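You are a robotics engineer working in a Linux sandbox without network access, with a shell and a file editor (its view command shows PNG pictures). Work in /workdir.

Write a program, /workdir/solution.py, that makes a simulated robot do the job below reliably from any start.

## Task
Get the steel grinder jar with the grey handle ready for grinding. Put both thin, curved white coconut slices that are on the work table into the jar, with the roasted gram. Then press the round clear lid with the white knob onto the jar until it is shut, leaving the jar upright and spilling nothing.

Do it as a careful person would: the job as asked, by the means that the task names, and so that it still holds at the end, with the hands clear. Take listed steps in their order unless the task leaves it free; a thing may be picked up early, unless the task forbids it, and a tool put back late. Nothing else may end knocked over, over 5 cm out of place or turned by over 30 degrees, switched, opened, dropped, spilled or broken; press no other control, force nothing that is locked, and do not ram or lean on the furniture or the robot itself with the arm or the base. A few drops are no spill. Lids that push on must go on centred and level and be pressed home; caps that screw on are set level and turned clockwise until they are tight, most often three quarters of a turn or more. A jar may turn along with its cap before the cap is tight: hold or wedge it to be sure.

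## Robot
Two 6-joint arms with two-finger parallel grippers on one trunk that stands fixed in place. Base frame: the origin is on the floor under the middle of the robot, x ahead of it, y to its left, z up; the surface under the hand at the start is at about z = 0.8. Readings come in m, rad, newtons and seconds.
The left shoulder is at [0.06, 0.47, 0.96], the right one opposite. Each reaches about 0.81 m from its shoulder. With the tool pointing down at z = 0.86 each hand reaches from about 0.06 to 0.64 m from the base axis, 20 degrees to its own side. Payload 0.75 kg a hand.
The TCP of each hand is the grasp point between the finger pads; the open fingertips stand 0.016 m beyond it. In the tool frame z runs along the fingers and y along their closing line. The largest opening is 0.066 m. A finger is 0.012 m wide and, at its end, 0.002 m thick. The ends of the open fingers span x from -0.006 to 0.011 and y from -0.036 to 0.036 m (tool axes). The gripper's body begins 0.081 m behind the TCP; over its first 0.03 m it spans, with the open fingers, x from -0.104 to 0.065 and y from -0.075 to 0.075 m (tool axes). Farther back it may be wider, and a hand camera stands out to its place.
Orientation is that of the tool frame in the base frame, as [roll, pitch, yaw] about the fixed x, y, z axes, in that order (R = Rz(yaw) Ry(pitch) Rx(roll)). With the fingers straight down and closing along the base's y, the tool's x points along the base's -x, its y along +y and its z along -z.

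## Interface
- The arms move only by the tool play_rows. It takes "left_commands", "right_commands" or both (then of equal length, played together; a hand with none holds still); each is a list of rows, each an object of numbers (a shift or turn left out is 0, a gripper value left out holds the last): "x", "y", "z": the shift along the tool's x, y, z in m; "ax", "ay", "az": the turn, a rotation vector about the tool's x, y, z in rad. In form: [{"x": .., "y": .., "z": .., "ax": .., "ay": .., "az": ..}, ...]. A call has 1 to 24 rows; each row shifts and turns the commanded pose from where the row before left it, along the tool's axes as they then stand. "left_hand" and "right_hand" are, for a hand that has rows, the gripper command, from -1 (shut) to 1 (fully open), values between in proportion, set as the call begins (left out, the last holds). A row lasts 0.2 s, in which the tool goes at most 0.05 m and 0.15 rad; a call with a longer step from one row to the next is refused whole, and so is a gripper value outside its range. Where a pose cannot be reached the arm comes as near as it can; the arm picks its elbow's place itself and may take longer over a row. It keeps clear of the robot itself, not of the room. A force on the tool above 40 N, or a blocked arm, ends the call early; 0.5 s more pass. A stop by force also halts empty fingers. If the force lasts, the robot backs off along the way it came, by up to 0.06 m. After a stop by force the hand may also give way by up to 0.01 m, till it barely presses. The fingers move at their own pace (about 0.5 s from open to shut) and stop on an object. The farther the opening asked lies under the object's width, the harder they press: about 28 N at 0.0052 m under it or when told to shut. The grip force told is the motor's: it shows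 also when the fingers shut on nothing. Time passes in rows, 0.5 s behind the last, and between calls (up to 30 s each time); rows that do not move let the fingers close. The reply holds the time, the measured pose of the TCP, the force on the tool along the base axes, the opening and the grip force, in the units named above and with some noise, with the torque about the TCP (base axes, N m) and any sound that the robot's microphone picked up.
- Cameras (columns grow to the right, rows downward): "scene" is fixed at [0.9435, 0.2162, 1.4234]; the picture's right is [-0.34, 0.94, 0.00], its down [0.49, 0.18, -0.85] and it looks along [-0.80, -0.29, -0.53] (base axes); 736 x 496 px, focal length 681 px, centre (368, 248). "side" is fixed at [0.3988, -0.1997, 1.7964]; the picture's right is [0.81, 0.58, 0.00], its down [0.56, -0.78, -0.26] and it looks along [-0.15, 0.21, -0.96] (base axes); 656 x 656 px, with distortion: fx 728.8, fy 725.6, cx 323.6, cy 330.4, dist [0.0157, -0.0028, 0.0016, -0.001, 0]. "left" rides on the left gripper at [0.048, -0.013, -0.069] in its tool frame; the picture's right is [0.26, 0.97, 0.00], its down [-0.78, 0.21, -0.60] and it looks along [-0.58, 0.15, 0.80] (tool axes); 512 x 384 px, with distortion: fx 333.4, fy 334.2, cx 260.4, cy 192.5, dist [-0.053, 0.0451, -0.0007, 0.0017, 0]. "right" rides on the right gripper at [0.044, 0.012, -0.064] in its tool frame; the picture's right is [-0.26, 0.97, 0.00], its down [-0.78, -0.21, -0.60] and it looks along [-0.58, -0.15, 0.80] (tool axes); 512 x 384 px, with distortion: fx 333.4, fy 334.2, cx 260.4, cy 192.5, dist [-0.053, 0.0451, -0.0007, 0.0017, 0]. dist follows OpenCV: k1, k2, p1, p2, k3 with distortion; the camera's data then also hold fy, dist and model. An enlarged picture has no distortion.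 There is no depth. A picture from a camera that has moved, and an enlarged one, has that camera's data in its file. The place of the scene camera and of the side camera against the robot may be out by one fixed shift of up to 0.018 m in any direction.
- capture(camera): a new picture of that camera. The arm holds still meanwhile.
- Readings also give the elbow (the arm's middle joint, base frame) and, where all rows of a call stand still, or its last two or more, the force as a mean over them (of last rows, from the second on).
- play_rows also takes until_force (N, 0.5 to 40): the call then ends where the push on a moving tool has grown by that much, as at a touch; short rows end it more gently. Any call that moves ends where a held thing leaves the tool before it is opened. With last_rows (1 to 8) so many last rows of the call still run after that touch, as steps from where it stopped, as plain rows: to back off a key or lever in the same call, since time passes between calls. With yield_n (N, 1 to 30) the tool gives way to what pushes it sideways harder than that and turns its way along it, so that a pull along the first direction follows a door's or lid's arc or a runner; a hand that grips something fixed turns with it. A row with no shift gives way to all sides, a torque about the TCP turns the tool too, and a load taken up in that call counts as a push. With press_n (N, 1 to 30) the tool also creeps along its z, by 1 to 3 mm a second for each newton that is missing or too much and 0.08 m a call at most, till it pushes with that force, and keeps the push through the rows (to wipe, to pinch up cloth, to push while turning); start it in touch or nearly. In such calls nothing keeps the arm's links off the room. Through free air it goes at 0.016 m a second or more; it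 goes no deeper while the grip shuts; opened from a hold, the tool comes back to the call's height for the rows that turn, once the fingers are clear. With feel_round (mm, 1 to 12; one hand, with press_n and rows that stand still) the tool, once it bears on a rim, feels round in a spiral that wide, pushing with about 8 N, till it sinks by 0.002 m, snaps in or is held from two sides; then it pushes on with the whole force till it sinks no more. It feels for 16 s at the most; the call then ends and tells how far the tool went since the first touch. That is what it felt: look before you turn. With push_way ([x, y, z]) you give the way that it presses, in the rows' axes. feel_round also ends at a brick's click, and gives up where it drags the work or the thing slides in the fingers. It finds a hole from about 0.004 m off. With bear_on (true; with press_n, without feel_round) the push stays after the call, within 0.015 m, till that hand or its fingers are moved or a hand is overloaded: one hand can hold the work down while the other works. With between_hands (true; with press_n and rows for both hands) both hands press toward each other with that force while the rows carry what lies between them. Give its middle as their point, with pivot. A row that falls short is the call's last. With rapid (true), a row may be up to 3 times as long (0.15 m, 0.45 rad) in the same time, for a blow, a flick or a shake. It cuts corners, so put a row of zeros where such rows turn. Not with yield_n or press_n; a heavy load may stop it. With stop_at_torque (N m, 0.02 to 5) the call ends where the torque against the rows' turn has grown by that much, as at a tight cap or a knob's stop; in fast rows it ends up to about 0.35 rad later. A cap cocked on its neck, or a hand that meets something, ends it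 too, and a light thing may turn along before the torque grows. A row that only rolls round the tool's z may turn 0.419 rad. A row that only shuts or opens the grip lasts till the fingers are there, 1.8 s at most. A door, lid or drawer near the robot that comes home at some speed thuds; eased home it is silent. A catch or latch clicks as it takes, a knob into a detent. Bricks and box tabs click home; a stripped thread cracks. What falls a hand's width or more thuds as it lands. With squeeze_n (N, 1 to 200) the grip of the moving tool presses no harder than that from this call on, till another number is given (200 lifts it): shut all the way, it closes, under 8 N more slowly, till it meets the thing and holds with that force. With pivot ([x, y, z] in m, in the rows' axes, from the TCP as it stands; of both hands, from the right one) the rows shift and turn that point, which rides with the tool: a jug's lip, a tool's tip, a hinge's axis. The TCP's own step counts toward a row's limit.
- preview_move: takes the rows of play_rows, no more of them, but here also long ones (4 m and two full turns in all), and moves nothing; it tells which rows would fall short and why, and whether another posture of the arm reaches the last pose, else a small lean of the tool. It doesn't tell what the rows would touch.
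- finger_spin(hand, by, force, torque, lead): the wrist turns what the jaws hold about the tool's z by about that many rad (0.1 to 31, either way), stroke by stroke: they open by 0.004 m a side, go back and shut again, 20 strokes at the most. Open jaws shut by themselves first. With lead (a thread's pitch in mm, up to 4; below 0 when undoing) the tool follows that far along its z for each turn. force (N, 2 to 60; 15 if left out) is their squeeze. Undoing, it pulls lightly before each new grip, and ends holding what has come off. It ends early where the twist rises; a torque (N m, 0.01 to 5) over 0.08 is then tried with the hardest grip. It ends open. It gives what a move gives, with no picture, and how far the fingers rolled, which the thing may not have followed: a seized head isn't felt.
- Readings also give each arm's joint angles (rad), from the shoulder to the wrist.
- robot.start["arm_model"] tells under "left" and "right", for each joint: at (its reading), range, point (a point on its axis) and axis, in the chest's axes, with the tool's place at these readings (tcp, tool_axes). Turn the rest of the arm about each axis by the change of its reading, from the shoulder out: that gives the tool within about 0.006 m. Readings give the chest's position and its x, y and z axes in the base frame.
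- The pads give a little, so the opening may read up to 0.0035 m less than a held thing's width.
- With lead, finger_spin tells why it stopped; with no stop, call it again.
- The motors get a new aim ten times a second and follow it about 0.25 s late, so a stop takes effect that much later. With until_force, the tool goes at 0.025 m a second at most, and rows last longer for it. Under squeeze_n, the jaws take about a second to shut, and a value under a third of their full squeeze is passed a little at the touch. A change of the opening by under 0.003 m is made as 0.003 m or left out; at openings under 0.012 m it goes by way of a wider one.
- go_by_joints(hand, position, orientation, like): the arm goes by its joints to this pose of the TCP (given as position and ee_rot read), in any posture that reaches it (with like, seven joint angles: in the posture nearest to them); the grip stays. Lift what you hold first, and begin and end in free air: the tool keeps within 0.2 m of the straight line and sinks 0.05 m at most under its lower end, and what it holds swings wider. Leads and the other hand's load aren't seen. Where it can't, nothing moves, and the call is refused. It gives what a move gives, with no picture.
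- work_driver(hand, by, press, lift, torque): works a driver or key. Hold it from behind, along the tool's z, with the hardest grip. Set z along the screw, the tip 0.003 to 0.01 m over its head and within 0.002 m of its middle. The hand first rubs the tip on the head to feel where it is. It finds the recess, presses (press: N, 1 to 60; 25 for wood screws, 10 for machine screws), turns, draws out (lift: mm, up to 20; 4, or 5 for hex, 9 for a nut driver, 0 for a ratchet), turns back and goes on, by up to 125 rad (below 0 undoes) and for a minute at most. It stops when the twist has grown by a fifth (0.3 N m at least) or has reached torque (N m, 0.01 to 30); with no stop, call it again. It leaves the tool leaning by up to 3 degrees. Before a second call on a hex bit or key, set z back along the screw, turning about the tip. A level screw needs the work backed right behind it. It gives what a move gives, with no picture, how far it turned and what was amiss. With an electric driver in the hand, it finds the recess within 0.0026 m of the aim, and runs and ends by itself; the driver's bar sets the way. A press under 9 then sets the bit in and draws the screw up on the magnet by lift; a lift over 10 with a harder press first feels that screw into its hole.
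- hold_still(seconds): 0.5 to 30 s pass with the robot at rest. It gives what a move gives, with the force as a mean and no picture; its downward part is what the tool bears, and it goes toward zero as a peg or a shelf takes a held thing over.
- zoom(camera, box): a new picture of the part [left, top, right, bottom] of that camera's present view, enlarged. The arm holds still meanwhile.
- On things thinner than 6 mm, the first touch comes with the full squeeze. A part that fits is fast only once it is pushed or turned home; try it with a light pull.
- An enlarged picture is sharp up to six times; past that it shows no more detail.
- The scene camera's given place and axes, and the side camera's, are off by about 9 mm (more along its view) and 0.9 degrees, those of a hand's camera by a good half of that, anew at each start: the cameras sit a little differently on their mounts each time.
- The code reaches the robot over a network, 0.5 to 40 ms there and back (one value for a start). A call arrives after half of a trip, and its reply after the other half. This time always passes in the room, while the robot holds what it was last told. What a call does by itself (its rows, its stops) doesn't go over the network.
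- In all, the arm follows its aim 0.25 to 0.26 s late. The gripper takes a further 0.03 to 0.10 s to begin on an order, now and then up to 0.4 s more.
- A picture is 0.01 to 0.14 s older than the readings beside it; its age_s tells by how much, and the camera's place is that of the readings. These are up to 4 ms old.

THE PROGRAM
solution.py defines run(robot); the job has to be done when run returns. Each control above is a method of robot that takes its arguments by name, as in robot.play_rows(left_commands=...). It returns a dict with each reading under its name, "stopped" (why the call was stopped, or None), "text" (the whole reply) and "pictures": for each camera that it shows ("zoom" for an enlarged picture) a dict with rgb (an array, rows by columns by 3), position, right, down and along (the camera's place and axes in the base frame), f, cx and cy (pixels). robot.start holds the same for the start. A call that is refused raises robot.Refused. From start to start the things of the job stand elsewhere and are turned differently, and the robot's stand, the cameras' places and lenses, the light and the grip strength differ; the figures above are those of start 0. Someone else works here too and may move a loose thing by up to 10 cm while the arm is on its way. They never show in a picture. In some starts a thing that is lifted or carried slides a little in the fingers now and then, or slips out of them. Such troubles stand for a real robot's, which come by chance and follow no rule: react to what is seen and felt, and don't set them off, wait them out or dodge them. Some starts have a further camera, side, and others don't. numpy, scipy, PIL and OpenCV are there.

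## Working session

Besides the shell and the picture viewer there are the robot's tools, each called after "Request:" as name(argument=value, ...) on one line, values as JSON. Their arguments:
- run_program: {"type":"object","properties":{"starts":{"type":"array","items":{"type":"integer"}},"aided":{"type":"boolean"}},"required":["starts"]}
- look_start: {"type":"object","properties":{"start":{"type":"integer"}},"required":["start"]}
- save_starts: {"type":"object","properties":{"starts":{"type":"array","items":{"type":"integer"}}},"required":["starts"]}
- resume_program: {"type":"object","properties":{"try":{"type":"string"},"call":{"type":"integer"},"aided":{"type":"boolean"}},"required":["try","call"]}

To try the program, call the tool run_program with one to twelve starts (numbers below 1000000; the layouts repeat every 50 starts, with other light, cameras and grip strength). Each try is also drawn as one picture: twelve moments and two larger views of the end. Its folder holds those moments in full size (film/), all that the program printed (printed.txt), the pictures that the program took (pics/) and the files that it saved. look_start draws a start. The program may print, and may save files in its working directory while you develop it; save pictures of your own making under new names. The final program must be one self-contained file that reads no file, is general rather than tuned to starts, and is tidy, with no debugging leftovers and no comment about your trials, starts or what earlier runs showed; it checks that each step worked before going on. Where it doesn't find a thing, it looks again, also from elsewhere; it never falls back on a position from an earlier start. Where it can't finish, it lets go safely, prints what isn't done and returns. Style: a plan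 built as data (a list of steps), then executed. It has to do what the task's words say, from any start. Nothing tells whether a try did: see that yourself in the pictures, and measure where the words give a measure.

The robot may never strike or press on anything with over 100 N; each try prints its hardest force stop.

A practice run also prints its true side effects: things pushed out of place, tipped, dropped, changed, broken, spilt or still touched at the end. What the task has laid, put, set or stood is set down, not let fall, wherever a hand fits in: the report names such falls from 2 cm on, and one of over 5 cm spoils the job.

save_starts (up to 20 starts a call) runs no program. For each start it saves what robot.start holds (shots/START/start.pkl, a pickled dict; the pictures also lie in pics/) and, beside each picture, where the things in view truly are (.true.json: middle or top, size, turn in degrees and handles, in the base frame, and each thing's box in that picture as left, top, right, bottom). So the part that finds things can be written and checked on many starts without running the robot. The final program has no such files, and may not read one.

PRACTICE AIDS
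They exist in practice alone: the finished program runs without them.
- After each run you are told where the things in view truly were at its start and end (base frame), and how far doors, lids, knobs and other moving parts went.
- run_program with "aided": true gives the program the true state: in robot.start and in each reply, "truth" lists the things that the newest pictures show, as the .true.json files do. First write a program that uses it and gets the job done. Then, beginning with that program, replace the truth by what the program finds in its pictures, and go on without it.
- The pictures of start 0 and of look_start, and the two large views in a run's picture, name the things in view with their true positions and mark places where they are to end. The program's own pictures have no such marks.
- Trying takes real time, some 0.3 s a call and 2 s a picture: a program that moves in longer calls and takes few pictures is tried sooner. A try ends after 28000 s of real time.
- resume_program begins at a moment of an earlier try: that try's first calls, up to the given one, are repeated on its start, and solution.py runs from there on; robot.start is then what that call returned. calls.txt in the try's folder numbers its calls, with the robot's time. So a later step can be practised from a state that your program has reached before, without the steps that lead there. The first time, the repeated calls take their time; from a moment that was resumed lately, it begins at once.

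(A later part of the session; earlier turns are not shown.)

```bash
cd /workdir && sed -n 1,420p solution.py
```

```text
"""Puts two coconut slices into a grinder jar and presses the jar's lid shut.

The arms' readings are some millimetres and degrees off, so the program first calibrates both
arms against the grain of the table, as their hand cameras see it. Everything after that is
measured and planned in the table's frame. Poses are 4 x 4 matrices; units are m, rad and N.
"""
from dataclasses import dataclass, replace
from functools import lru_cache
from itertools import product

import cv2
import numpy as np
from scipy import ndimage
from scipy.optimize import least_squares
from scipy.spatial import cKDTree
from scipy.spatial.transform import Rotation

TABLE = 0.8
WORK_AREA = (0.14, -0.48, 0.68, 0.48)       # least x, least y, greatest x, greatest y
UP = np.array([0.0, 0.0, 1.0])

# The hand, in its tool frame.
OPEN = 0.066
FINGERTIP = np.array([0.003, 0.0, 0.016])
FINGER_SECTIONS = (         # z, least x, greatest x, thickness
    (0.016, -0.002, 0.008, 0.002),
    (-0.015, -0.014, 0.013, 0.014),
    (-0.045, -0.026, 0.018, 0.032),
    (-0.065, -0.027, 0.020, 0.034))
HAND_PARTS = (              # least x, greatest x, greatest y, the z at which the part begins
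    (-0.024, 0.024, 0.077, -0.076),
    (-0.033, 0.033, 0.077, -0.092),
    (0.020, 0.068, 0.032, -0.060),
    (-0.113, -0.030, 0.034, -0.092))
CAMERA = np.array([0.046, 0.0, -0.067])
WRIST = np.array([0.0, 0.0, -0.2])
WRIST_REACH = 0.585
FULL_SQUEEZE = 200
LIGHT_PUSH = 5.0        # keeps the fingertips on the table and still lets them slide
CRUISE = 1.19           # the wrist's height at which the hand passes over everything
OVER_THE_JAR = 0.95     # the height at which a load does
DEAD_BAND = np.array([0.003, 0.032, 0.008, 0.003, 0.009, 0.003])    # of each joint's friction


class Trouble(Exception):
    """A step did not work; the text says why."""


# ---------------------------------------------------------------------------------- geometry

def frame(rotation=np.eye(3), position=(0.0, 0.0, 0.0)):
    pose = np.eye(4)
    pose[:3, :3], pose[:3, 3] = rotation, position
    return pose


def turn(vector):
    return cv2.Rodrigues(np.array(vector, float))[0]


def turn_of(rotation):
    return Rotation.from_matrix(rotation).as_rotvec()


def place(pose, points):
    return np.asarray(points) @ pose[:3, :3].T + pose[:3, 3]


def nudge(change, about):
    """The motion that turns by change[3:] about a point and shifts by change[:3]."""
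    rotation = turn(change[3:])
    return frame(rotation, about - rotation @ about + change[:3])


def gap(pose, other):
    """The shift and the turn that lead from one pose to another."""
    return np.r_[other[:3, 3] - pose[:3, 3], turn_of(other[:3, :3] @ pose[:3, :3].T)]


def shifted(pose, shift):
    return frame(position=shift) @ pose


def direction(angle):
    return np.stack([np.cos(angle), np.sin(angle), np.zeros_like(angle)], -1)


def tilt_of(pose):
    return float(np.arccos(min(pose[2, 2], 1.0)))


def apart(point, other):
    """The distance between two points as seen from above."""
    return float(np.hypot(point[0] - other[0], point[1] - other[1]))


def hand_pose(position, heading, pitch=0.0, roll=0.0, point=(0.0, 0.0, 0.0)):
    """The tool pose with its `point` at `position`, the fingers down and the camera facing `heading`.

    A positive pitch swings the fingers toward the heading, about their closing line; a roll
    swings them sideways.
    """
    rotation = turn(UP * heading) @ turn([roll, 0.0, 0.0]) @ turn([0.0, np.pi - pitch, 0.0])
    return frame(rotation, np.asarray(position) - rotation @ point)


def heading_of(pose):
    return np.arctan2(-pose[0, 1], pose[1, 1])


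def finger_corners(side, opening):
    return np.array([(x, side * (opening / 2 + y), z) for z, back, front, thickness in FINGER_SECTIONS
                     for x in (back, front) for y in (0.0, thickness)])


def fingertips(opening):
    return np.vstack([finger_corners(side, opening)[:4] for side in (-1, 1)])


# ---------------------------------------------------------------------------------- pictures

@dataclass
class Grid:
    """A level raster over the table; its columns run along x and its rows along y."""
    box: tuple
    step: float

    @classmethod
    def around(cls, centre, half, step):
        return cls((centre[0] - half, centre[1] - half, centre[0] + half, centre[1] + half), step)

    @property
    def size(self):
        return tuple(round((self.box[i + 2] - self.box[i]) / self.step) + 1 for i in (0, 1))

    def xy(self, cells):
        return np.asarray(cells, float) * self.step + self.box[:2]

    def points(self):
        return self.xy(np.stack(np.meshgrid(*map(np.arange, self.size)), -1))


class View:
    """A hand camera's picture without distortion, and the camera's pose."""

    def __init__(self, picture, opening):
        self.lens = np.array([[picture["f"], 0, picture["cx"]],
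                              [0, picture.get("fy", picture["f"]), picture["cy"]], [0, 0, 1.0]])
        height, width = picture["rgb"].shape[:2]
        bend = np.array(picture.get("dist", np.zeros(5)), float)
        maps = cv2.initUndistortRectifyMap(self.lens, bend, None, self.lens, (width, height), cv2.CV_32F)
        self.rgb = cv2.remap(picture["rgb"], *maps, cv2.INTER_CUBIC, borderMode=cv2.BORDER_REPLICATE)
        self.rgb = self.rgb.astype(np.float32)
        self.clear = np.zeros((height, width), np.uint8)
        self.clear[2:-2, 2:-2] = 1
        axes = np.array([picture["right"], picture["down"], picture["along"]]).T
        self.pose = frame(turn(turn_of(axes)), picture["position"])
        self.opening = opening
        self.joints = None
        self.hand = None

    def pixels(self, points):
        local = (np.asarray(points) - self.pose[:3, 3]) @ self.pose[:3, :3]
        return local[..., :2] / np.maximum(local[..., 2:], 0.005) * self.lens.diagonal()[:2] + self.lens[:2, 2]

    def rays(self, pixels):
        """The rays through these pixels, in the camera's axes."""
        return np.c_[(pixels - self.lens[:2, 2]) / self.lens.diagonal()[:2], np.ones(len(pixels))]

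    def without(self, points, margin=0.012):
        """The mask of clear pixels, less the outline of a convex body and a margin (rad) round it."""
        hull = cv2.convexHull(self.pixels(points).round().astype(np.int32))
        mask = cv2.fillConvexPoly(self.clear.copy(), hull, 0)
        return cv2.polylines(mask, [hull], True, 0, 2 * round(margin * self.lens[0, 0]) + 1)

    def mask_fingers(self):
        for side in (-1, 1):
            self.clear = self.without(place(self.hand, finger_corners(side, self.opening)))

    def from_above(self, grid, height, clear=None, slant=1.1):
        """The picture as it falls on a level plane, and where that is seen at under `slant` from above."""
        corner = np.r_[grid.box[:2], height] - self.pose[:3, 3]
        warp = self.lens @ self.pose[:3, :3].T @ np.c_[np.eye(3)[:, :2] * grid.step, corner]
        blur = 0.4 * grid.step * self.lens[0, 0] / (self.pose[2, 3] - height)
        rgb = cv2.GaussianBlur(self.rgb, (0, 0), blur) if blur > 0.6 else self.rgb
        rgb = cv2.warpPerspective(rgb, warp, grid.size, flags=cv2.INTER_LINEAR | cv2.WARP_INVERSE_MAP)
        seen = cv2.warpPerspective(self.clear if clear is None else clear, warp, grid.size,
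                                   flags=cv2.INTER_NEAREST | cv2.WARP_INVERSE_MAP)
        offset = np.linalg.norm(grid.points() - self.pose[:2, 3], axis=-1)
        return rgb, (seen > 0) & (offset < np.tan(slant) * (self.pose[2, 3] - height))


def masked_blur(image, seen, sigma):
    weight = seen.astype(np.float32)
    return (cv2.GaussianBlur(image * weight, (0, 0), sigma)
            / np.maximum(cv2.GaussianBlur(weight, (0, 0), sigma), 1e-3))


# -------------------------------------------------------------------------------------- arms

class Arm:
    """One arm: its model, the errors of its readings, and its moves in the table's frame."""

    # How far each error may be off: joint zeros, joint sag, the arm's foot, the camera's mount.
    ERROR_SPREAD = np.repeat([0.04, 0.03, 0.006, 0.008, 0.0005, 0.01], [6, 6, 3, 3, 3, 3])
    MOVING = [0, 1, 3, 4, 5, 6]

    def __init__(self, robot, name):
        self.robot, self.name = robot, name
        model = robot.start["arm_model"][name]
        chest = frame(np.array(robot.start["chest axes"]).T, robot.start["chest position"])
        self.rest, self.limits, points, axes = (np.array(model[key])[self.MOVING]
                                                for key in ("at", "range", "point", "axis"))
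        self.points, self.axes = place(chest, points), axes @ chest[:3, :3].T
        self.axes /= np.linalg.norm(self.axes, axis=1, keepdims=True)
        self.tool = chest @ frame(turn(turn_of(np.array(model["tool_axes"]).T)), model["tcp"])
        self.shoulder = self.points[1]
        self.side = np.sign(self.shoulder[1])
        self.errors = np.zeros(len(self.ERROR_SPREAD))
        self.touch_up = np.eye(4)       # what the newest picture adds to the model
        self.slack = np.zeros(6)        # where each joint stands in its dead band, from -1 to 1
        self.lead = np.zeros(6)         # of the command over the joints, when the hand was last free
        self.joints = self.rest
        self.load = None                # the thing in the fingers
        self.snapped = False            # whether a snap was heard since this was last cleared
        self.note(robot.start)
        self.command = self.read_pose
        self.finder = View(robot.start["pictures"][name], OPEN)     # serves to aim enlarged pictures
        self.told_mount = self.mount = np.linalg.inv(self.read_pose) @ self.finder.pose

    def chain(self, joints):
        """The tool's pose as it would be read at these joint angles, and its Jacobian."""
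        moved, axes, points = np.eye(4), [], []
        for axis, point, angle in zip(self.axes, self.points, joints - self.rest):
            axes.append(moved[:3, :3] @ axis)
            points.append(place(moved, point))
            moved = moved @ nudge(np.r_[0.0, 0.0, 0.0, axis * angle], point)
        pose = moved @ self.tool
        return pose, np.c_[np.cross(axes, pose[:3, 3] - points), axes].T

    def modelled(self, joints, errors):
        """Where the tool truly is at these joint readings, given the arm's errors."""
        load = -self.chain(joints)[1][2]
        bent = self.chain(joints + errors[:6] + errors[6:12] * load)[0]
        return nudge(errors[12:18], self.shoulder) @ bent

    def camera_mount(self, errors):
        return nudge(errors[18:], FINGERTIP) @ self.mount

    def true_pose(self, joints):
        return self.touch_up @ self.modelled(joints, self.errors)

    def solve(self, pose, pose_at, joints):
        """The joint angles near `joints` at which pose_at gives this pose."""
        for _ in range(40):
            miss = gap(pose_at(joints), pose)
            if np.abs(miss).max() < 1e-5:
                break
            step = np.linalg.lstsq(self.chain(joints)[1], miss, rcond=1e-3)[0]
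            joints = joints + step * min(1.0, 0.5 / np.abs(step[:5]).max())
        return joints

    def read_joints(self, pose, near):
        return self.solve(pose, lambda joints: self.chain(joints)[0], near)

    def wrist(self, pose):
        """The wrist's place at this tool pose, from the shoulder."""
        return place(pose, WRIST) - self.shoulder

    def twist(self, pose):
        """Roughly the last joint's angle at this pose."""
        return np.angle((pose[1, 1] - 1j * pose[0, 1]) / (self.wrist(pose)[:2] @ [1, 1j]))

    def raised(self, pose, height):
        """The pose so much higher, and drawn toward the shoulder if it would be out of reach."""
        wrist = self.wrist(pose) + UP * height
        share = np.sqrt(max((WRIST_REACH - 0.002) ** 2 - wrist[2] ** 2, 0.0)) / np.linalg.norm(wrist[:2])
        return shifted(pose, np.r_[wrist[:2] * min(share - 1, 0.0), height])

    def way_up(self, pose):
        """Poses that lead from this one up to cruising height."""
        climb = max(self.cruise - place(pose, WRIST)[2], 0)
        return [self.raised(pose, height) for height in np.linspace(0, climb, 7)]

    def joints_for(self, pose):
        """The joint readings that put the tool truly at this pose, or None if it is out of reach."""
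        wrist = self.wrist(pose)
        if np.linalg.norm(wrist) > WRIST_REACH + 0.005 or np.linalg.norm(wrist[:2]) < 0.15:
            return None
        seed = np.array([np.arctan2(wrist[1], wrist[0]) * self.axes[0, 2], 0.2, 1.3, 0.0, 1.5, 0.0])
        joints = self.solve(pose, self.true_pose, seed)
        joints[5] = (joints[5] + np.pi) % (2 * np.pi) - np.pi
        within = (joints > self.limits[:, 0] + 0.1).all() and (joints < self.limits[:, 1] - 0.1).all()
        exact = np.abs(gap(self.true_pose(joints), pose)).max() < 1e-3
        return joints if within and exact and joints[4] > 0.3 else None

    @property
    def pose(self):
        return self.true_pose(self.joints)

    @property
    def cruise(self):
        """The wrist's height for going from place to place; a load is carried no higher than it has to be."""
        return CRUISE if self.load is None else min(CRUISE, OVER_THE_JAR + self.load.points[:, 2].max() - WRIST[2])

    @property
    def aim(self):
        """The joint angles that are commanded."""
        return self.read_joints(self.command, self.joints)

    def note(self, reply):
        """Takes over the readings of a reply."""
        self.read_pose = frame(Rotation.from_euler("xyz", reply[self.name + "_ee_rot"]).as_matrix(),
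                               reply[self.name + "_position"])
        self.joints = self.read_joints(self.read_pose, np.array(reply[self.name + "_joint angles"])[self.MOVING])
        self.opening = reply[self.name + "_gripper_width"]
        self.squeeze = reply[self.name + "_finger_force"]
        self.force = np.array(reply.get(self.name + "_mean force", reply[self.name + "_wrist_force"]))
        self.listen(reply)

    def listen(self, reply):
        self.snapped |= any("heard" in line and "snap" in line for line in reply["text"].splitlines())

    def play(self, poses, **options):
        """Leads the commanded pose through these poses, a row for each."""
        for first in range(0, len(poses), 24):
            way = [self.command] + poses[first:first + 24]
            steps = [gap(np.eye(4), np.linalg.inv(start) @ end) for start, end in zip(way, way[1:])]
            rows = [dict(zip(("x", "y", "z", "ax", "ay", "az"), step.tolist())) for step in steps]
            reply = self.robot.play_rows(**{self.name + "_commands": rows}, **options)
            self.command = way[-1]
            self.note(reply)
            if reply["stopped"]:
                self.command, self.slack = self.read_pose, np.zeros(6)
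                raise Trouble(f"the {self.name} arm was {reply['stopped']}")

    def drive(self, joints, pace):
        """Goes toward these joint readings with the wrist on a straight line, `pace` m a row at most.

        A joint that has to turn back is first led through its dead band.
        """
        before = self.joints
        way = joints - before
        take_up = np.where(np.abs(way) > 0.0008, np.sign(way) - self.slack, 0.0) * DEAD_BAND / 2
        start, end = self.command, self.chain(self.aim + way + take_up)[0]
        roll = (way + take_up)[5] * np.sign(self.axes[5] @ self.tool[:3, 2])
        swing = turn_of(end[:3, :3] @ turn(-UP * roll) @ start[:3, :3].T)
        wrists = place(start, WRIST), place(end, WRIST)
        angle = np.linalg.norm(swing) + abs(roll)
        length = np.linalg.norm(wrists[1] - wrists[0]) + np.linalg.norm(swing) * abs(WRIST[2])
        count = int(1.6 * max(length / pace, angle / min(0.14, 5 * pace))) + 1
        poses = []
        for share in (1 - np.cos(np.pi * np.arange(1, count + 1) / count)) / 2:
            rotation = turn(swing * share) @ start[:3, :3] @ turn(UP * roll * share)
            poses.append(frame(rotation, wrists[0] + share * (wrists[1] - wrists[0]) - rotation @ WRIST))
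        self.play(poses + [end])
        moved = self.joints - before
        self.slack = np.where(np.abs(moved) > 0.003, np.sign(moved),
                              np.clip(self.slack + 2 * (way + take_up - moved) / DEAD_BAND, -1, 1))

    def move(self, pose, pace=0.045, within=None):
        """Goes to a true pose; with `within`, corrects until it is that near."""
        joints = self.joints_for(pose)
        if joints is None:
            raise Trouble(f"the {self.name} arm cannot reach {pose[:3, 3].round(3)}")
        for _ in range(6):
            self.drive(joints, pace)
            miss = gap(self.pose, pose)
            if within is None or max(np.linalg.norm(miss[:3]), 0.1 * np.linalg.norm(miss[3:])) < within:
                break

    def lower(self, pose, step=0.003):
        """Goes straight down toward a pose until it is there or blocked; tells how much is left."""
        stalls, free = 0, True
        while (left := self.pose[2, 3] - pose[2, 3]) > step / 4 and stalls < 3:
            if free:
                self.lead = self.aim - self.joints - self.slack * DEAD_BAND / 3
            way = min(left, max(step, left - 4 * step))
            self.move(shifted(pose, UP * (left - way)), 0.012)
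            gone = left - (self.pose[2, 3] - pose[2, 3])
            stalls = stalls + 1 if gone < 0.0004 else 0
            free = free and gone > 0.8 * way
        return left

    def ease(self):
        """Takes off nearly all of the push that has built up in lowering."""
        start, end = self.aim, self.joints + self.lead
        count = 4 + int(np.abs(end - start).sum() / 0.07)
        self.play([self.chain(joints)[0] for joints in np.linspace(start, end, count)[1:]])
        self.slack = np.zeros(6)

    def touch_down(self, pose):
        """Lowers the hand toward a pose and leaves it resting lightly on what it meets; tells how much is left."""
        left = self.lower(pose)
        self.ease()
        deeper = 0.0
        for _ in range(6):
            self.play([shifted(self.command, -UP * deeper)] * 5)
            if abs(self.force[2] - LIGHT_PUSH) < 2:
                break
            deeper = np.clip((LIGHT_PUSH - self.force[2]) / 1100, -0.003, 0.005)
        return left

    def rise(self):
        """Goes up to cruising height."""
        if place(self.pose, WRIST)[2] < self.cruise - 0.01:
            way = self.way_up(self.pose)
            self.move(way[2], 0.015)
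            self.move(way[-1], 0.025)

    def travel(self, pose):
        """Goes at cruising height to the top of the way down to a pose."""
        self.rise()
        self.move(self.way_up(pose)[-1], 0.045 if self.load is None else 0.03)

    def park(self):
        pose = hand_pose([0.26, self.side * 0.5, 1.08], 0.0)
        if np.abs(gap(self.pose, pose)).max() > 0.05:
            self.travel(pose)
```

```bash
cd /workdir && sed -n 420,900p solution.py
```

```text
    def grip(self, opening, squeeze=FULL_SQUEEZE):
        self.play([self.command] * 5, squeeze_n=squeeze, **{self.name + "_hand": 2 * opening / OPEN - 1})

    def capture(self, points=None):
        """A picture from the hand's camera, placed by the arm's model; enlarged round `points`, if given."""
        if points is None:
            reply = self.robot.capture(camera=self.name)
        else:
            self.finder.pose = self.pose @ self.camera_mount(self.errors)
            pixels, size = self.finder.pixels(points), np.array(self.finder.clear.shape[::-1])
            corners = np.r_[np.clip(pixels.min(0), 0, size - 80), np.clip(pixels.max(0), 80, size)]
            reply = self.robot.zoom(camera=self.name, box=corners.round().astype(int).tolist())
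        self.listen(reply)
        view = View(reply["pictures"][self.name if points is None else "zoom"], self.opening)
        view.joints = self.read_joints(view.pose @ np.linalg.inv(self.told_mount), self.joints)
        self.locate(view)
        return view

    def locate(self, view):
        view.hand = self.modelled(view.joints, self.errors)
        view.pose = view.hand @ self.camera_mount(self.errors)


# ------------------------------------------------------------------------------- calibration

def find_mount(arm, views):
    """Shifts the camera's mount so that the open fingertips lie where the pictures show them."""
    grey = cv2.resize(np.mean([view.rgb.mean(-1) for view in views], 0), None, fx=4, fy=4)
    dark, light = np.percentile(grey, 10), np.percentile(grey[:len(grey) // 2], 30)
    mask = cv2.morphologyEx((grey < 0.55 * dark + 0.45 * light).astype(np.uint8), cv2.MORPH_OPEN, np.ones((5, 5)))
    labels, count = ndimage.label(mask)
    fingers = np.argsort(np.bincount(labels.ravel())[1:])[-2:] + 1
    if count < 2:
        raise Trouble(f"the {arm.name} camera does not show its fingers")
    blobs = [(np.argwhere(labels == label)[:, ::-1] + 0.5) / 4 - 0.5 for label in fingers]
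    blobs.sort(key=lambda blob: blob[:, 0].mean())
    rays, corners = [], []
    for side, blob in zip((-1, 1), blobs):
        tip = blob[np.argmax(blob @ [-side * 0.6, -0.8])]
        ray = arm.mount[:3, :3] @ views[0].rays(tip[None])[0]
        rays.append(np.cross(np.eye(3), ray / np.linalg.norm(ray)))
        corners.append(rays[-1] @ [FINGER_SECTIONS[0][2], side * views[0].opening / 2, FINGERTIP[2]])
    position = np.linalg.lstsq(np.vstack(rays), np.concatenate(corners), rcond=None)[0]
    if np.linalg.norm(position - arm.told_mount[:3, 3]) > 0.03:
        raise Trouble(f"the {arm.name} camera does not show its fingertips")
    arm.mount = frame(arm.mount[:3, :3], position)


@dataclass
class Grain:
    """The marks in the table's grain that one picture shows."""
    rays: np.ndarray
    looks: np.ndarray

    @classmethod
    def of(cls, view):
        grid = Grid.around(view.pose[:2, 3] + 0.6 * view.pose[:2, 2] * (view.pose[2, 3] - TABLE),
                           min(0.35, 1.3 * (view.pose[2, 3] - TABLE)), 0.001)
        rgb, seen = view.from_above(grid, TABLE)
        grey = rgb.mean(-1)
        level = masked_blur(grey, seen, 10)
        detail = np.clip(128 + 250 * seen * (grey - level) / (level + 10), 0, 255).astype(np.uint8)
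        sift = cv2.SIFT_create(2000, contrastThreshold=0.02)
        marks = sift.detect(detail, cv2.erode(seen.astype(np.uint8), np.ones((9, 9))))
        marks = list({mark.pt: mark for mark in marks}.values())
        if not marks:
            return cls(np.zeros((0, 3)), np.zeros((0, 128), np.float32))
        for mark in marks:
            mark.angle = 0.0
        marks, looks = sift.compute(detail, marks)
        spots = grid.xy([np.array(mark.pt) - 0.25 for mark in marks])
        return cls(view.rays(view.pixels(np.c_[spots, np.full(len(spots), TABLE)])), looks)


def on_table(camera, rays):
    """Where rays meet the table, and how that changes with a shift and a turn of the camera."""
    rays = rays @ camera[:3, :3].T
    reach = rays * ((TABLE - camera[2, 3]) / rays[:, 2:])
    slide = np.eye(3)[:2] - (rays[:, :2] / rays[:, 2:])[:, :, None] * UP
    swing = np.cross(np.eye(3), reach[:, None, :]).transpose(0, 2, 1)
    return camera[:2, 3] + reach[:, :2], np.concatenate([slide, slide @ swing], 2)


def match_grain(spots, looks, other_spots, other_looks, radius):
    """The index pairs of marks that look alike and lie within `radius` of each other."""
    if min(len(spots), len(other_spots)) < 12:
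        return np.zeros((2, 0), int)
    near = cKDTree(spots).sparse_distance_matrix(cKDTree(other_spots), radius, output_type="ndarray")
    likeness = np.zeros((len(spots), len(other_spots)), np.float32)
    likeness[near["i"], near["j"]] = (looks @ other_looks.T)[near["i"], near["j"]] / 512 ** 2
    first = np.flatnonzero(likeness.max(1) > 0.85)
    second = likeness[first].argmax(1)
    if len(first) < 12:
        return np.zeros((2, 0), int)
    agree = cv2.findHomography(spots[first] * 1000, other_spots[second] * 1000, cv2.RANSAC, 1.5)[1].ravel() > 0
    return np.array([first, second])[:, agree & (agree.sum() >= 20)]


class TableMap:
    """The table's grain, by which the arms are calibrated and later pictures are placed."""

    WOBBLE = np.repeat([0.001, 0.0015], 3)      # of a single picture about the arm's model
    NOISE = 0.0006

    def __init__(self, shots):
        """Fits the errors of the arms so that all `shots`, (arm, view) each, agree on the grain."""
        grains = [Grain.of(view) for _, view in shots]
        spots = [on_table(view.pose, grain.rays)[0] for (_, view), grain in zip(shots, grains)]
        links = []
        for i in range(len(shots)):
            for j in range(i):
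                pairs = match_grain(spots[i], grains[i].looks, spots[j], grains[j].looks, 0.08)
                pairs = pairs[:, ::pairs.shape[1] // 80 + 1]
                if pairs.size:
                    links.append(((i, grains[i].rays[pairs[0]]), (j, grains[j].rays[pairs[1]])))
        self.adjust(shots, links)
        self.spots = np.vstack([on_table(view.pose, grain.rays)[0] for (_, view), grain in zip(shots, grains)])
        self.looks = np.vstack([grain.looks for grain in grains])
        shared = np.vstack([on_table(shots[i][1].pose, rays)[0] for (i, rays), _ in links])
        self.near_edge = np.percentile(shared[:, 0], 0.5)

    def adjust(self, shots, links):
        arms = list(dict.fromkeys(arm for arm, _ in shots))
        each = len(Arm.ERROR_SPREAD)
        spread = np.r_[np.tile(Arm.ERROR_SPREAD, len(arms)), np.tile(self.WOBBLE, len(shots))]
        values = np.zeros(len(spread))
        for tolerance in (100, 30, 10, 4, 2, 2, 2, None):
            slopes = []
            for index, (arm, view) in enumerate(shots):
                own = each * arms.index(arm) + np.arange(each)
                wobble = each * len(arms) + 6 * index + np.arange(6)
                arm.errors = values[own]
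                arm.locate(view)
                slope = np.zeros((6, len(values)))
                for column, errors in zip(own, arm.errors + 1e-5 * np.eye(each)):
                    camera = arm.modelled(view.joints, errors) @ arm.camera_mount(errors)
                    slope[:, column] = gap(view.pose, camera) / 1e-5
                slope[:, wobble] = np.eye(6)
                slopes.append(slope)
                self.shift(view, values[wobble])
            if tolerance is None:
                break
            normal, pull = np.diag(spread ** -2), -values / spread ** 2
            for (i, rays), (j, other_rays) in links:
                here, by_here = on_table(shots[i][1].pose, rays)
                there, by_there = on_table(shots[j][1].pose, other_rays)
                miss = (here - there) / self.NOISE
                weight = np.repeat(1 / (1 + (miss ** 2).sum(1) / tolerance ** 2), 2)
                local = np.concatenate([by_here, -by_there], 2).reshape(-1, 12) / self.NOISE
                both = np.vstack([slopes[i], slopes[j]])
                normal += both.T @ (local.T * weight @ local) @ both
                pull -= both.T @ (local.T @ (weight * miss.ravel()))
            values = values + np.linalg.solve(normal, pull)

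    @staticmethod
    def shift(view, change):
        motion = nudge(change, view.pose[:3, 3].copy())
        view.pose, view.hand = motion @ view.pose, motion @ view.hand

    def settle(self, view):
        """Moves a new picture the little that makes it fit the grain; tells whether it could."""
        grain = Grain.of(view)
        spots = on_table(view.pose, grain.rays)[0]
        if len(spots) < 12:
            return False
        near = np.flatnonzero(cKDTree(spots).query(self.spots, distance_upper_bound=0.01)[0] < 0.01)
        first, second = match_grain(spots, grain.looks, self.spots[near], self.looks[near], 0.01)
        if not len(first):
            return False
        noise = self.NOISE * max(1.0, np.sqrt(len(first) / 80))

        def misses(change):
            camera = nudge(change, view.pose[:3, 3]) @ view.pose
            miss = on_table(camera, grain.rays[first])[0] - self.spots[near[second]]
            return np.r_[miss.ravel() / noise, change / (1.5 * self.WOBBLE)]

        self.shift(view, least_squares(misses, np.zeros(6), x_scale=self.WOBBLE).x)
        return True


# ---------------------------------------------------------------------------- finding things

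def whiteness(rgb):
    return np.log(rgb[..., 1] + rgb[..., 2] + 20)


def blueness(rgb):
    return np.log((rgb[..., 2] + 12) / (rgb[..., 0] + 12))


@dataclass(frozen=True)
class Band:
    """A level ring on a round thing that stands out from what lies on both sides of it."""
    radius: float
    height: float       # over the thing's foot
    width: float
    shade: object       # what it has more of than its surroundings
    contrast: float     # the least that counts


JAR_RIM = Band(0.0565, 0.1022, 0.004, blueness, 0.08)
LID_RING = Band(0.0541, 0.0087, 0.0096, whiteness, 0.12)


def search_band(views, band, grid, foot=TABLE):
    """The best place on the grid for a band's middle, and the share of its edges that show there."""
    pad = int((band.radius + band.width) / grid.step) + 2
    wide = Grid(tuple(np.add(grid.box, np.array([-1, -1, 1, 1]) * pad * grid.step)), grid.step)
    votes = np.zeros((3,) + wide.size[::-1], np.float32)
    for view in views:
        rgb, seen = view.from_above(wide, foot + band.height)
        shade = cv2.GaussianBlur(band.shade(rgb), (0, 0), 0.7)
        slope = np.array(np.gradient(shade)[::-1])
        votes[:2] += seen * slope / (np.hypot(*slope) + band.contrast / 5)
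        votes[2] += seen
    offsets = np.stack(np.meshgrid(*[np.arange(-pad, pad + 1) * grid.step] * 2))
    radii = np.hypot(*offsets) + 1e-9
    inner, outer = (np.exp(-((radii - band.radius - side * band.width / 2) / grid.step) ** 2) for side in (-1, 1))
    total = (inner + outer).sum()
    agree = sum(cv2.filter2D(votes[axis], -1, (inner - outer) * offsets[axis] / radii / total) for axis in (0, 1))
    shown = cv2.filter2D(votes[2], -1, (inner + outer) / total)
    score = (agree / np.maximum(shown + 0.1, min(0.5 * len(views), 1.5)))[pad:-pad, pad:-pad]
    best = np.unravel_index(score.argmax(), score.shape)
    return grid.xy(best[::-1]), float(score[best])


def trace_band(view, band, pose, span):
    """The rays to the middle line of a band, looked for within `span` of where `pose` puts it."""
    step = 0.0002
    half = round(band.width / 2 / step)
    flank = min(half, 10)
    reach = round(span / step) + half + flank
    outward = direction(np.linspace(0, 2 * np.pi, 180, endpoint=False))
    radii = band.radius + step * np.arange(-reach, reach + 1)
    pixels = view.pixels(place(pose, outward[:, None] * radii[:, None] + UP * band.height)).astype(np.float32)
    shade = band.shade(cv2.remap(cv2.GaussianBlur(view.rgb, (0, 0), 0.7), pixels, None, cv2.INTER_LINEAR))
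    clear = cv2.remap(view.clear, pixels, None, cv2.INTER_NEAREST).all(1)
    shade = ndimage.uniform_filter1d(shade, 3, 0, mode="wrap")
    rise = ndimage.correlate1d(shade, np.r_[-np.ones(flank), 0, np.ones(flank)] / flank, 1)
    up, down = rise[:, flank:-flank - 2 * half], -rise[:, flank + 2 * half:-flank]
    best = np.sqrt(np.maximum(up, 0) * np.maximum(down, 0)).argmax(1)
    rows = np.arange(len(best))
    good = clear & (np.minimum(up, down)[rows, best] > band.contrast) & (best > 0) & (best < up.shape[1] - 1)
    return view.rays(pixels[rows, best + half + flank][good]) @ view.pose[:3, :3].T


def off_circle(eye, rays, pose, radius, height):
    """How far outside a circle of a thing the rays pass."""
    eye, rays = place(np.linalg.inv(pose), eye), rays @ pose[:3, :3]
    return np.linalg.norm(eye[:2] + rays[:, :2] * (height - eye[2]) / rays[:, 2:], axis=1) - radius


def fit_band(views, band, pose, free=2, spans=(0.005, 0.002)):
    """The pose of a band's thing, refined from `pose`; None if it isn't there.

    Of x, y, z and the two tilts, the first `free` may change.
    """
    scale = np.array([0.001, 0.001, 0.001, 0.02, 0.02])[:free]
    for span in spans:
        traces = [(view.pose[:3, 3], trace_band(view, band, pose, span)) for view in views]
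        if sum(len(rays) for _, rays in traces) < 45:
            return None

        def moved(change):
            return nudge(np.r_[change, np.zeros(6 - free)], pose[:3, 3]) @ pose

        def misses(change):
            return np.concatenate([off_circle(eye, rays, moved(change), band.radius, band.height)
                                   for eye, rays in traces] + [0.00002 * change / scale])

        fit = least_squares(misses, np.zeros(free), loss="cauchy", f_scale=0.0004, x_scale=scale)
        pose = moved(fit.x)
    return pose if (np.abs(fit.fun[:-free]) < 0.0008).sum() >= 45 else None


def find_standing(views, band, grid, foot=TABLE, free=2):
    centre, score = search_band(views, band, grid, foot)
    return fit_band(views, band, frame(position=[*centre, foot]), free) if score > 0.2 else None


def cylinder(*sections):
    """Corner points round the z axis, from (radius, height) pairs."""
    outward = direction(np.linspace(0, 2 * np.pi, 24, endpoint=False))
    return np.vstack([outward * radius + UP * height for radius, height in sections])


def box(xs, ys, zs):
    return np.array([(x, y, z) for x in xs for y in ys for z in zs])


GRAM = TABLE + 0.054        # the top of the gram in the jar
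SPINDLE = TABLE + 0.063     # the top of the spindle in its middle
JAR_TOP = 0.104             # over the jar's foot
SEAT = 0.0995               # of the lid's foot over the jar's, before it is pressed home
JAR_BODY = cylinder((0.066, 0.0), (0.066, 0.014), (0.059, JAR_TOP))
JAR_HANDLE = np.vstack([box((0.05, reach), (-0.014, 0.014), [z]) for reach, z in ((0.106, 0.0), (0.122, 0.113))])
LID_BODY = cylinder((0.06, 0.0), (0.06, 0.01), (0.016, 0.047))


def find_jar(views, grid):
    """The pose of the jar's foot, with x toward its handle, or None."""
    jar = find_standing(views, JAR_RIM, grid)
    if jar is None:
        return None
    angles = np.radians(np.arange(0, 360, 2))
    top = direction(angles)[:, None] * np.linspace(0.066, 0.1, 12)[:, None] + jar[:3, 3] + UP * 0.111
    pale, count = np.zeros(len(angles)), np.zeros(len(angles))
    for view in views:
        pixels = view.pixels(top).astype(np.float32)
        clear = cv2.remap(view.clear, pixels, None, cv2.INTER_NEAREST)
        rgb = cv2.remap(view.rgb, pixels, None, cv2.INTER_LINEAR)
        table = view.rgb[view.clear > 0]
        grey = np.minimum(blueness(rgb) - np.median(blueness(table)), whiteness(rgb) - np.median(whiteness(table)))
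        pale += (np.clip(grey, -0.1, 0.2) * clear).mean(1)
        count += clear.mean(1)
    pale = ndimage.gaussian_filter1d(pale / (count + 0.2), 2, mode="wrap")
    return frame(turn(UP * angles[pale.argmax()]), jar[:3, 3])


def paleness(views, grid, hidden):
    """How much paler than its surroundings each place of the table is, where two views or more show it.

    Views with glare on a place count less.
    """
    total, weights, count = np.zeros((3,) + grid.size[::-1])
    for view in views:
        clear = view.clear
        for body in hidden:
            clear = clear & view.without(body, 0.006)
        rgb, seen = view.from_above(grid, TABLE + 0.004, clear)
        if seen.any():
            shade = cv2.GaussianBlur(whiteness(rgb), (0, 0), 0.0008 / grid.step)
            shade = np.where(seen, shade, masked_blur(shade, seen, 0.008 / grid.step))
            coarse = cv2.resize(shade, None, fx=grid.step / 0.003, fy=grid.step / 0.003, interpolation=cv2.INTER_AREA)
            around = cv2.resize(ndimage.median_filter(coarse, 13), grid.size)
            weight = seen * np.exp(-3 * (around - np.median(around[seen])).clip(-0.5, 1.5))
            total, weights, count = total + weight * (shade - around), weights + weight, count + seen
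    return (count > 1) * total / np.maximum(weights, 1e-6)


@dataclass
class Slice:
    """A coconut slice on the table, as an arc."""
    centre: np.ndarray
    radius: float
    facing: float       # the angle from the arc's centre to its middle
    length: float
    width: float
    merit: float

    @classmethod
    def through(cls, spots, merit):
        """The arc that fits these spots best."""
        mean = spots.mean(0)
        along, across = np.linalg.svd(spots - mean, full_matrices=False)[2]
        bend = np.polyfit((spots - mean) @ along, (spots - mean) @ across, 2)[0]

        def misses(centre):
            radii = np.linalg.norm(spots - centre, axis=1)
            return radii - radii.mean()

        centre = least_squares(misses, mean + 0.03 * np.sign(bend) * across, x_scale=0.01, max_nfev=30).x
        arms = (spots - centre) @ [1, 1j]
        facing, radius = np.angle(arms.mean()), np.abs(arms).mean()
        angles = np.angle(arms * np.exp(-1j * facing))
        length, width = np.sqrt(12) * radius * angles.std(), np.sqrt(12) * np.abs(arms).std()
        return cls(centre, radius, facing, length, width, merit)

    def at(self, way):
        """The point so far along the arc from its middle."""
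        return np.r_[self.centre, TABLE] + self.radius * direction(self.facing + way / self.radius)

    @property
    def shaped(self):
        return 0.012 < self.radius < 0.1 and 0.036 < self.length < 0.064 and 0.004 < self.width < 0.012

    @property
    def tight(self):
        return self.radius < 0.027

    @property
    def middle(self):
        return self.at(0.0)

    @property
    def line(self):
        return np.array([self.at(way) for way in np.linspace(-0.5, 0.5, 13) * self.length])

    @property
    def outline(self):
        """Points along both of its edges."""
        outward = (self.line - np.r_[self.centre, TABLE]) / self.radius
        return np.vstack([self.line + side * 0.004 * outward for side in (-1, 1)])


def blobs(mask, grid, least, most):
    """The connected parts of a mask whose area lies between these limits."""
    count, labels, stats, _ = cv2.connectedComponentsWithStats(
        cv2.morphologyEx(mask.astype(np.uint8), cv2.MORPH_OPEN, np.ones((3, 3))))
    return [np.nonzero(labels == label) for label in range(1, count)
            if least < stats[label, cv2.CC_STAT_AREA] * grid.step ** 2 < most]


def two_arcs(spots, merit):
    """The two arcs that best fit the spots of two slices which touch or cross."""
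    bearings = np.angle((spots - spots.mean(0)) @ [1, 1j])
    least, best = np.inf, []
    for angle, fold in product(np.linspace(0, np.pi, 6, endpoint=False), (1, 2)):
        first = np.sin(fold * bearings + angle) > 0
        for _ in range(6):
            if not 0.2 < first.mean() < 0.8:
                break
            arcs = [Slice.through(spots[part], merit) for part in (first, ~first)]
            distances = np.array([cKDTree(arc.line[:, :2]).query(spots)[0] for arc in arcs])
            first = distances[0] < distances[1]
            if all(arc.shaped for arc in arcs) and (miss := np.mean(distances.min(0) ** 2)) < least:
                least, best = miss, arcs
    return best


def merit_of(pale, blob, level, step):
    """How clearly a blob that is paler than `level` stands out, ends sharply and has calm surroundings."""
    own = np.zeros(pale.shape, bool)
    own[blob] = True
    distance, to_others = (cv2.distanceTransform((~mask).astype(np.uint8), cv2.DIST_L2, 3) * step
                           for mask in (own, (pale > level) & ~ndimage.binary_dilation(own)))
    unrest = np.median(np.abs(pale[(distance > 0.005) & (distance < 0.018)]))
    runs_on = np.percentile(np.where(to_others > 0.002, pale, 0)[(distance > 0.003) & (distance < 0.005)], 97)
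    return float(np.median(pale[blob]) - 3 * unrest - runs_on / 2)


def find_slices(pale, grid, both):
    """The pale, thin, curved things in a map of paleness, the likeliest first.

    If `both` slices are looked for and none lies by itself, a blob may be the two together.
    """
    found, heaps = [], []
    for level in (0.35, 0.25, 0.5):
        for blob in blobs(pale > level, grid, 200e-6, 1100e-6):
            spots, merit = grid.xy(np.transpose(blob[::-1])), merit_of(pale, blob, level, grid.step)
            arc, area = Slice.through(spots, merit), len(spots) * grid.step ** 2
            if merit > 0.17 and all(apart(arc.middle, old.middle) > 0.008 for old in found):
                if arc.shaped and area > 0.75 * arc.length * arc.width:
                    found.append(arc)
                elif area > 480e-6:
                    heaps.append((spots, merit))
    if both and heaps and not found:
        found = two_arcs(*max(heaps, key=lambda heap: heap[1]))
    return sorted(found, key=lambda arc: -arc.merit)


def shows_slice(view, arc):
    """Whether a picture from close by still shows something pale where a slice was."""
    pixels = view.pixels(arc.line[2:-2] + UP * 0.004).astype(np.float32)
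    clear = cv2.remap(view.clear, pixels[None], None, cv2.INTER_NEAREST)[0] > 0
    shade = whiteness(cv2.remap(view.rgb, pixels[None], None, cv2.INTER_LINEAR))[0]
    table = np.percentile(whiteness(view.rgb[view.clear > 0]), 30)
    return not clear.any() or np.percentile(shade[clear], 25) > table + 0.25


def slices_in_jar(view, jar):
    """How many slices lie on the gram; neither their flesh nor their skin is as yellow as that."""
    grid = Grid.around(jar[:2, 3], 0.056, 0.0005)
    rgb, seen = view.from_above(grid, GRAM + 0.004)
    offsets = grid.points() - jar[:2, 3]
    radii = np.linalg.norm(offsets, axis=-1)
    seen &= (radii < 0.048) & (radii > 0.009)
    shade = cv2.GaussianBlur(np.log((rgb[..., 2] + 12) / (rgb[..., 1] + 12)), (0, 0), 1.5)
    slope = least_squares(lambda plane: (shade - offsets @ plane[:2] - plane[2])[seen][::7], np.zeros(3),
                          loss="soft_l1", f_scale=0.05).x
    shade = np.where(seen, shade - offsets @ slope[:2] - slope[2], 0).astype(np.float32)
    bars = np.zeros_like(shade)
    for angle in np.linspace(0, np.pi, 16, endpoint=False):
        end = np.round(14 * direction(angle)[:2]).astype(int)
        bar = cv2.line(np.zeros((33, 33), np.uint8), (16 - end).tolist(), (16 + end).tolist(), 1, 3)
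        bars = np.maximum(bars, cv2.morphologyEx(shade, cv2.MORPH_OPEN, bar))
    return sum(1 + (len(part[0]) * grid.step ** 2 > 560e-6) for part in blobs(bars > 0.075, grid, 60e-6, 1.0))


# ------------------------------------------------------------------------ choosing hand poses
```

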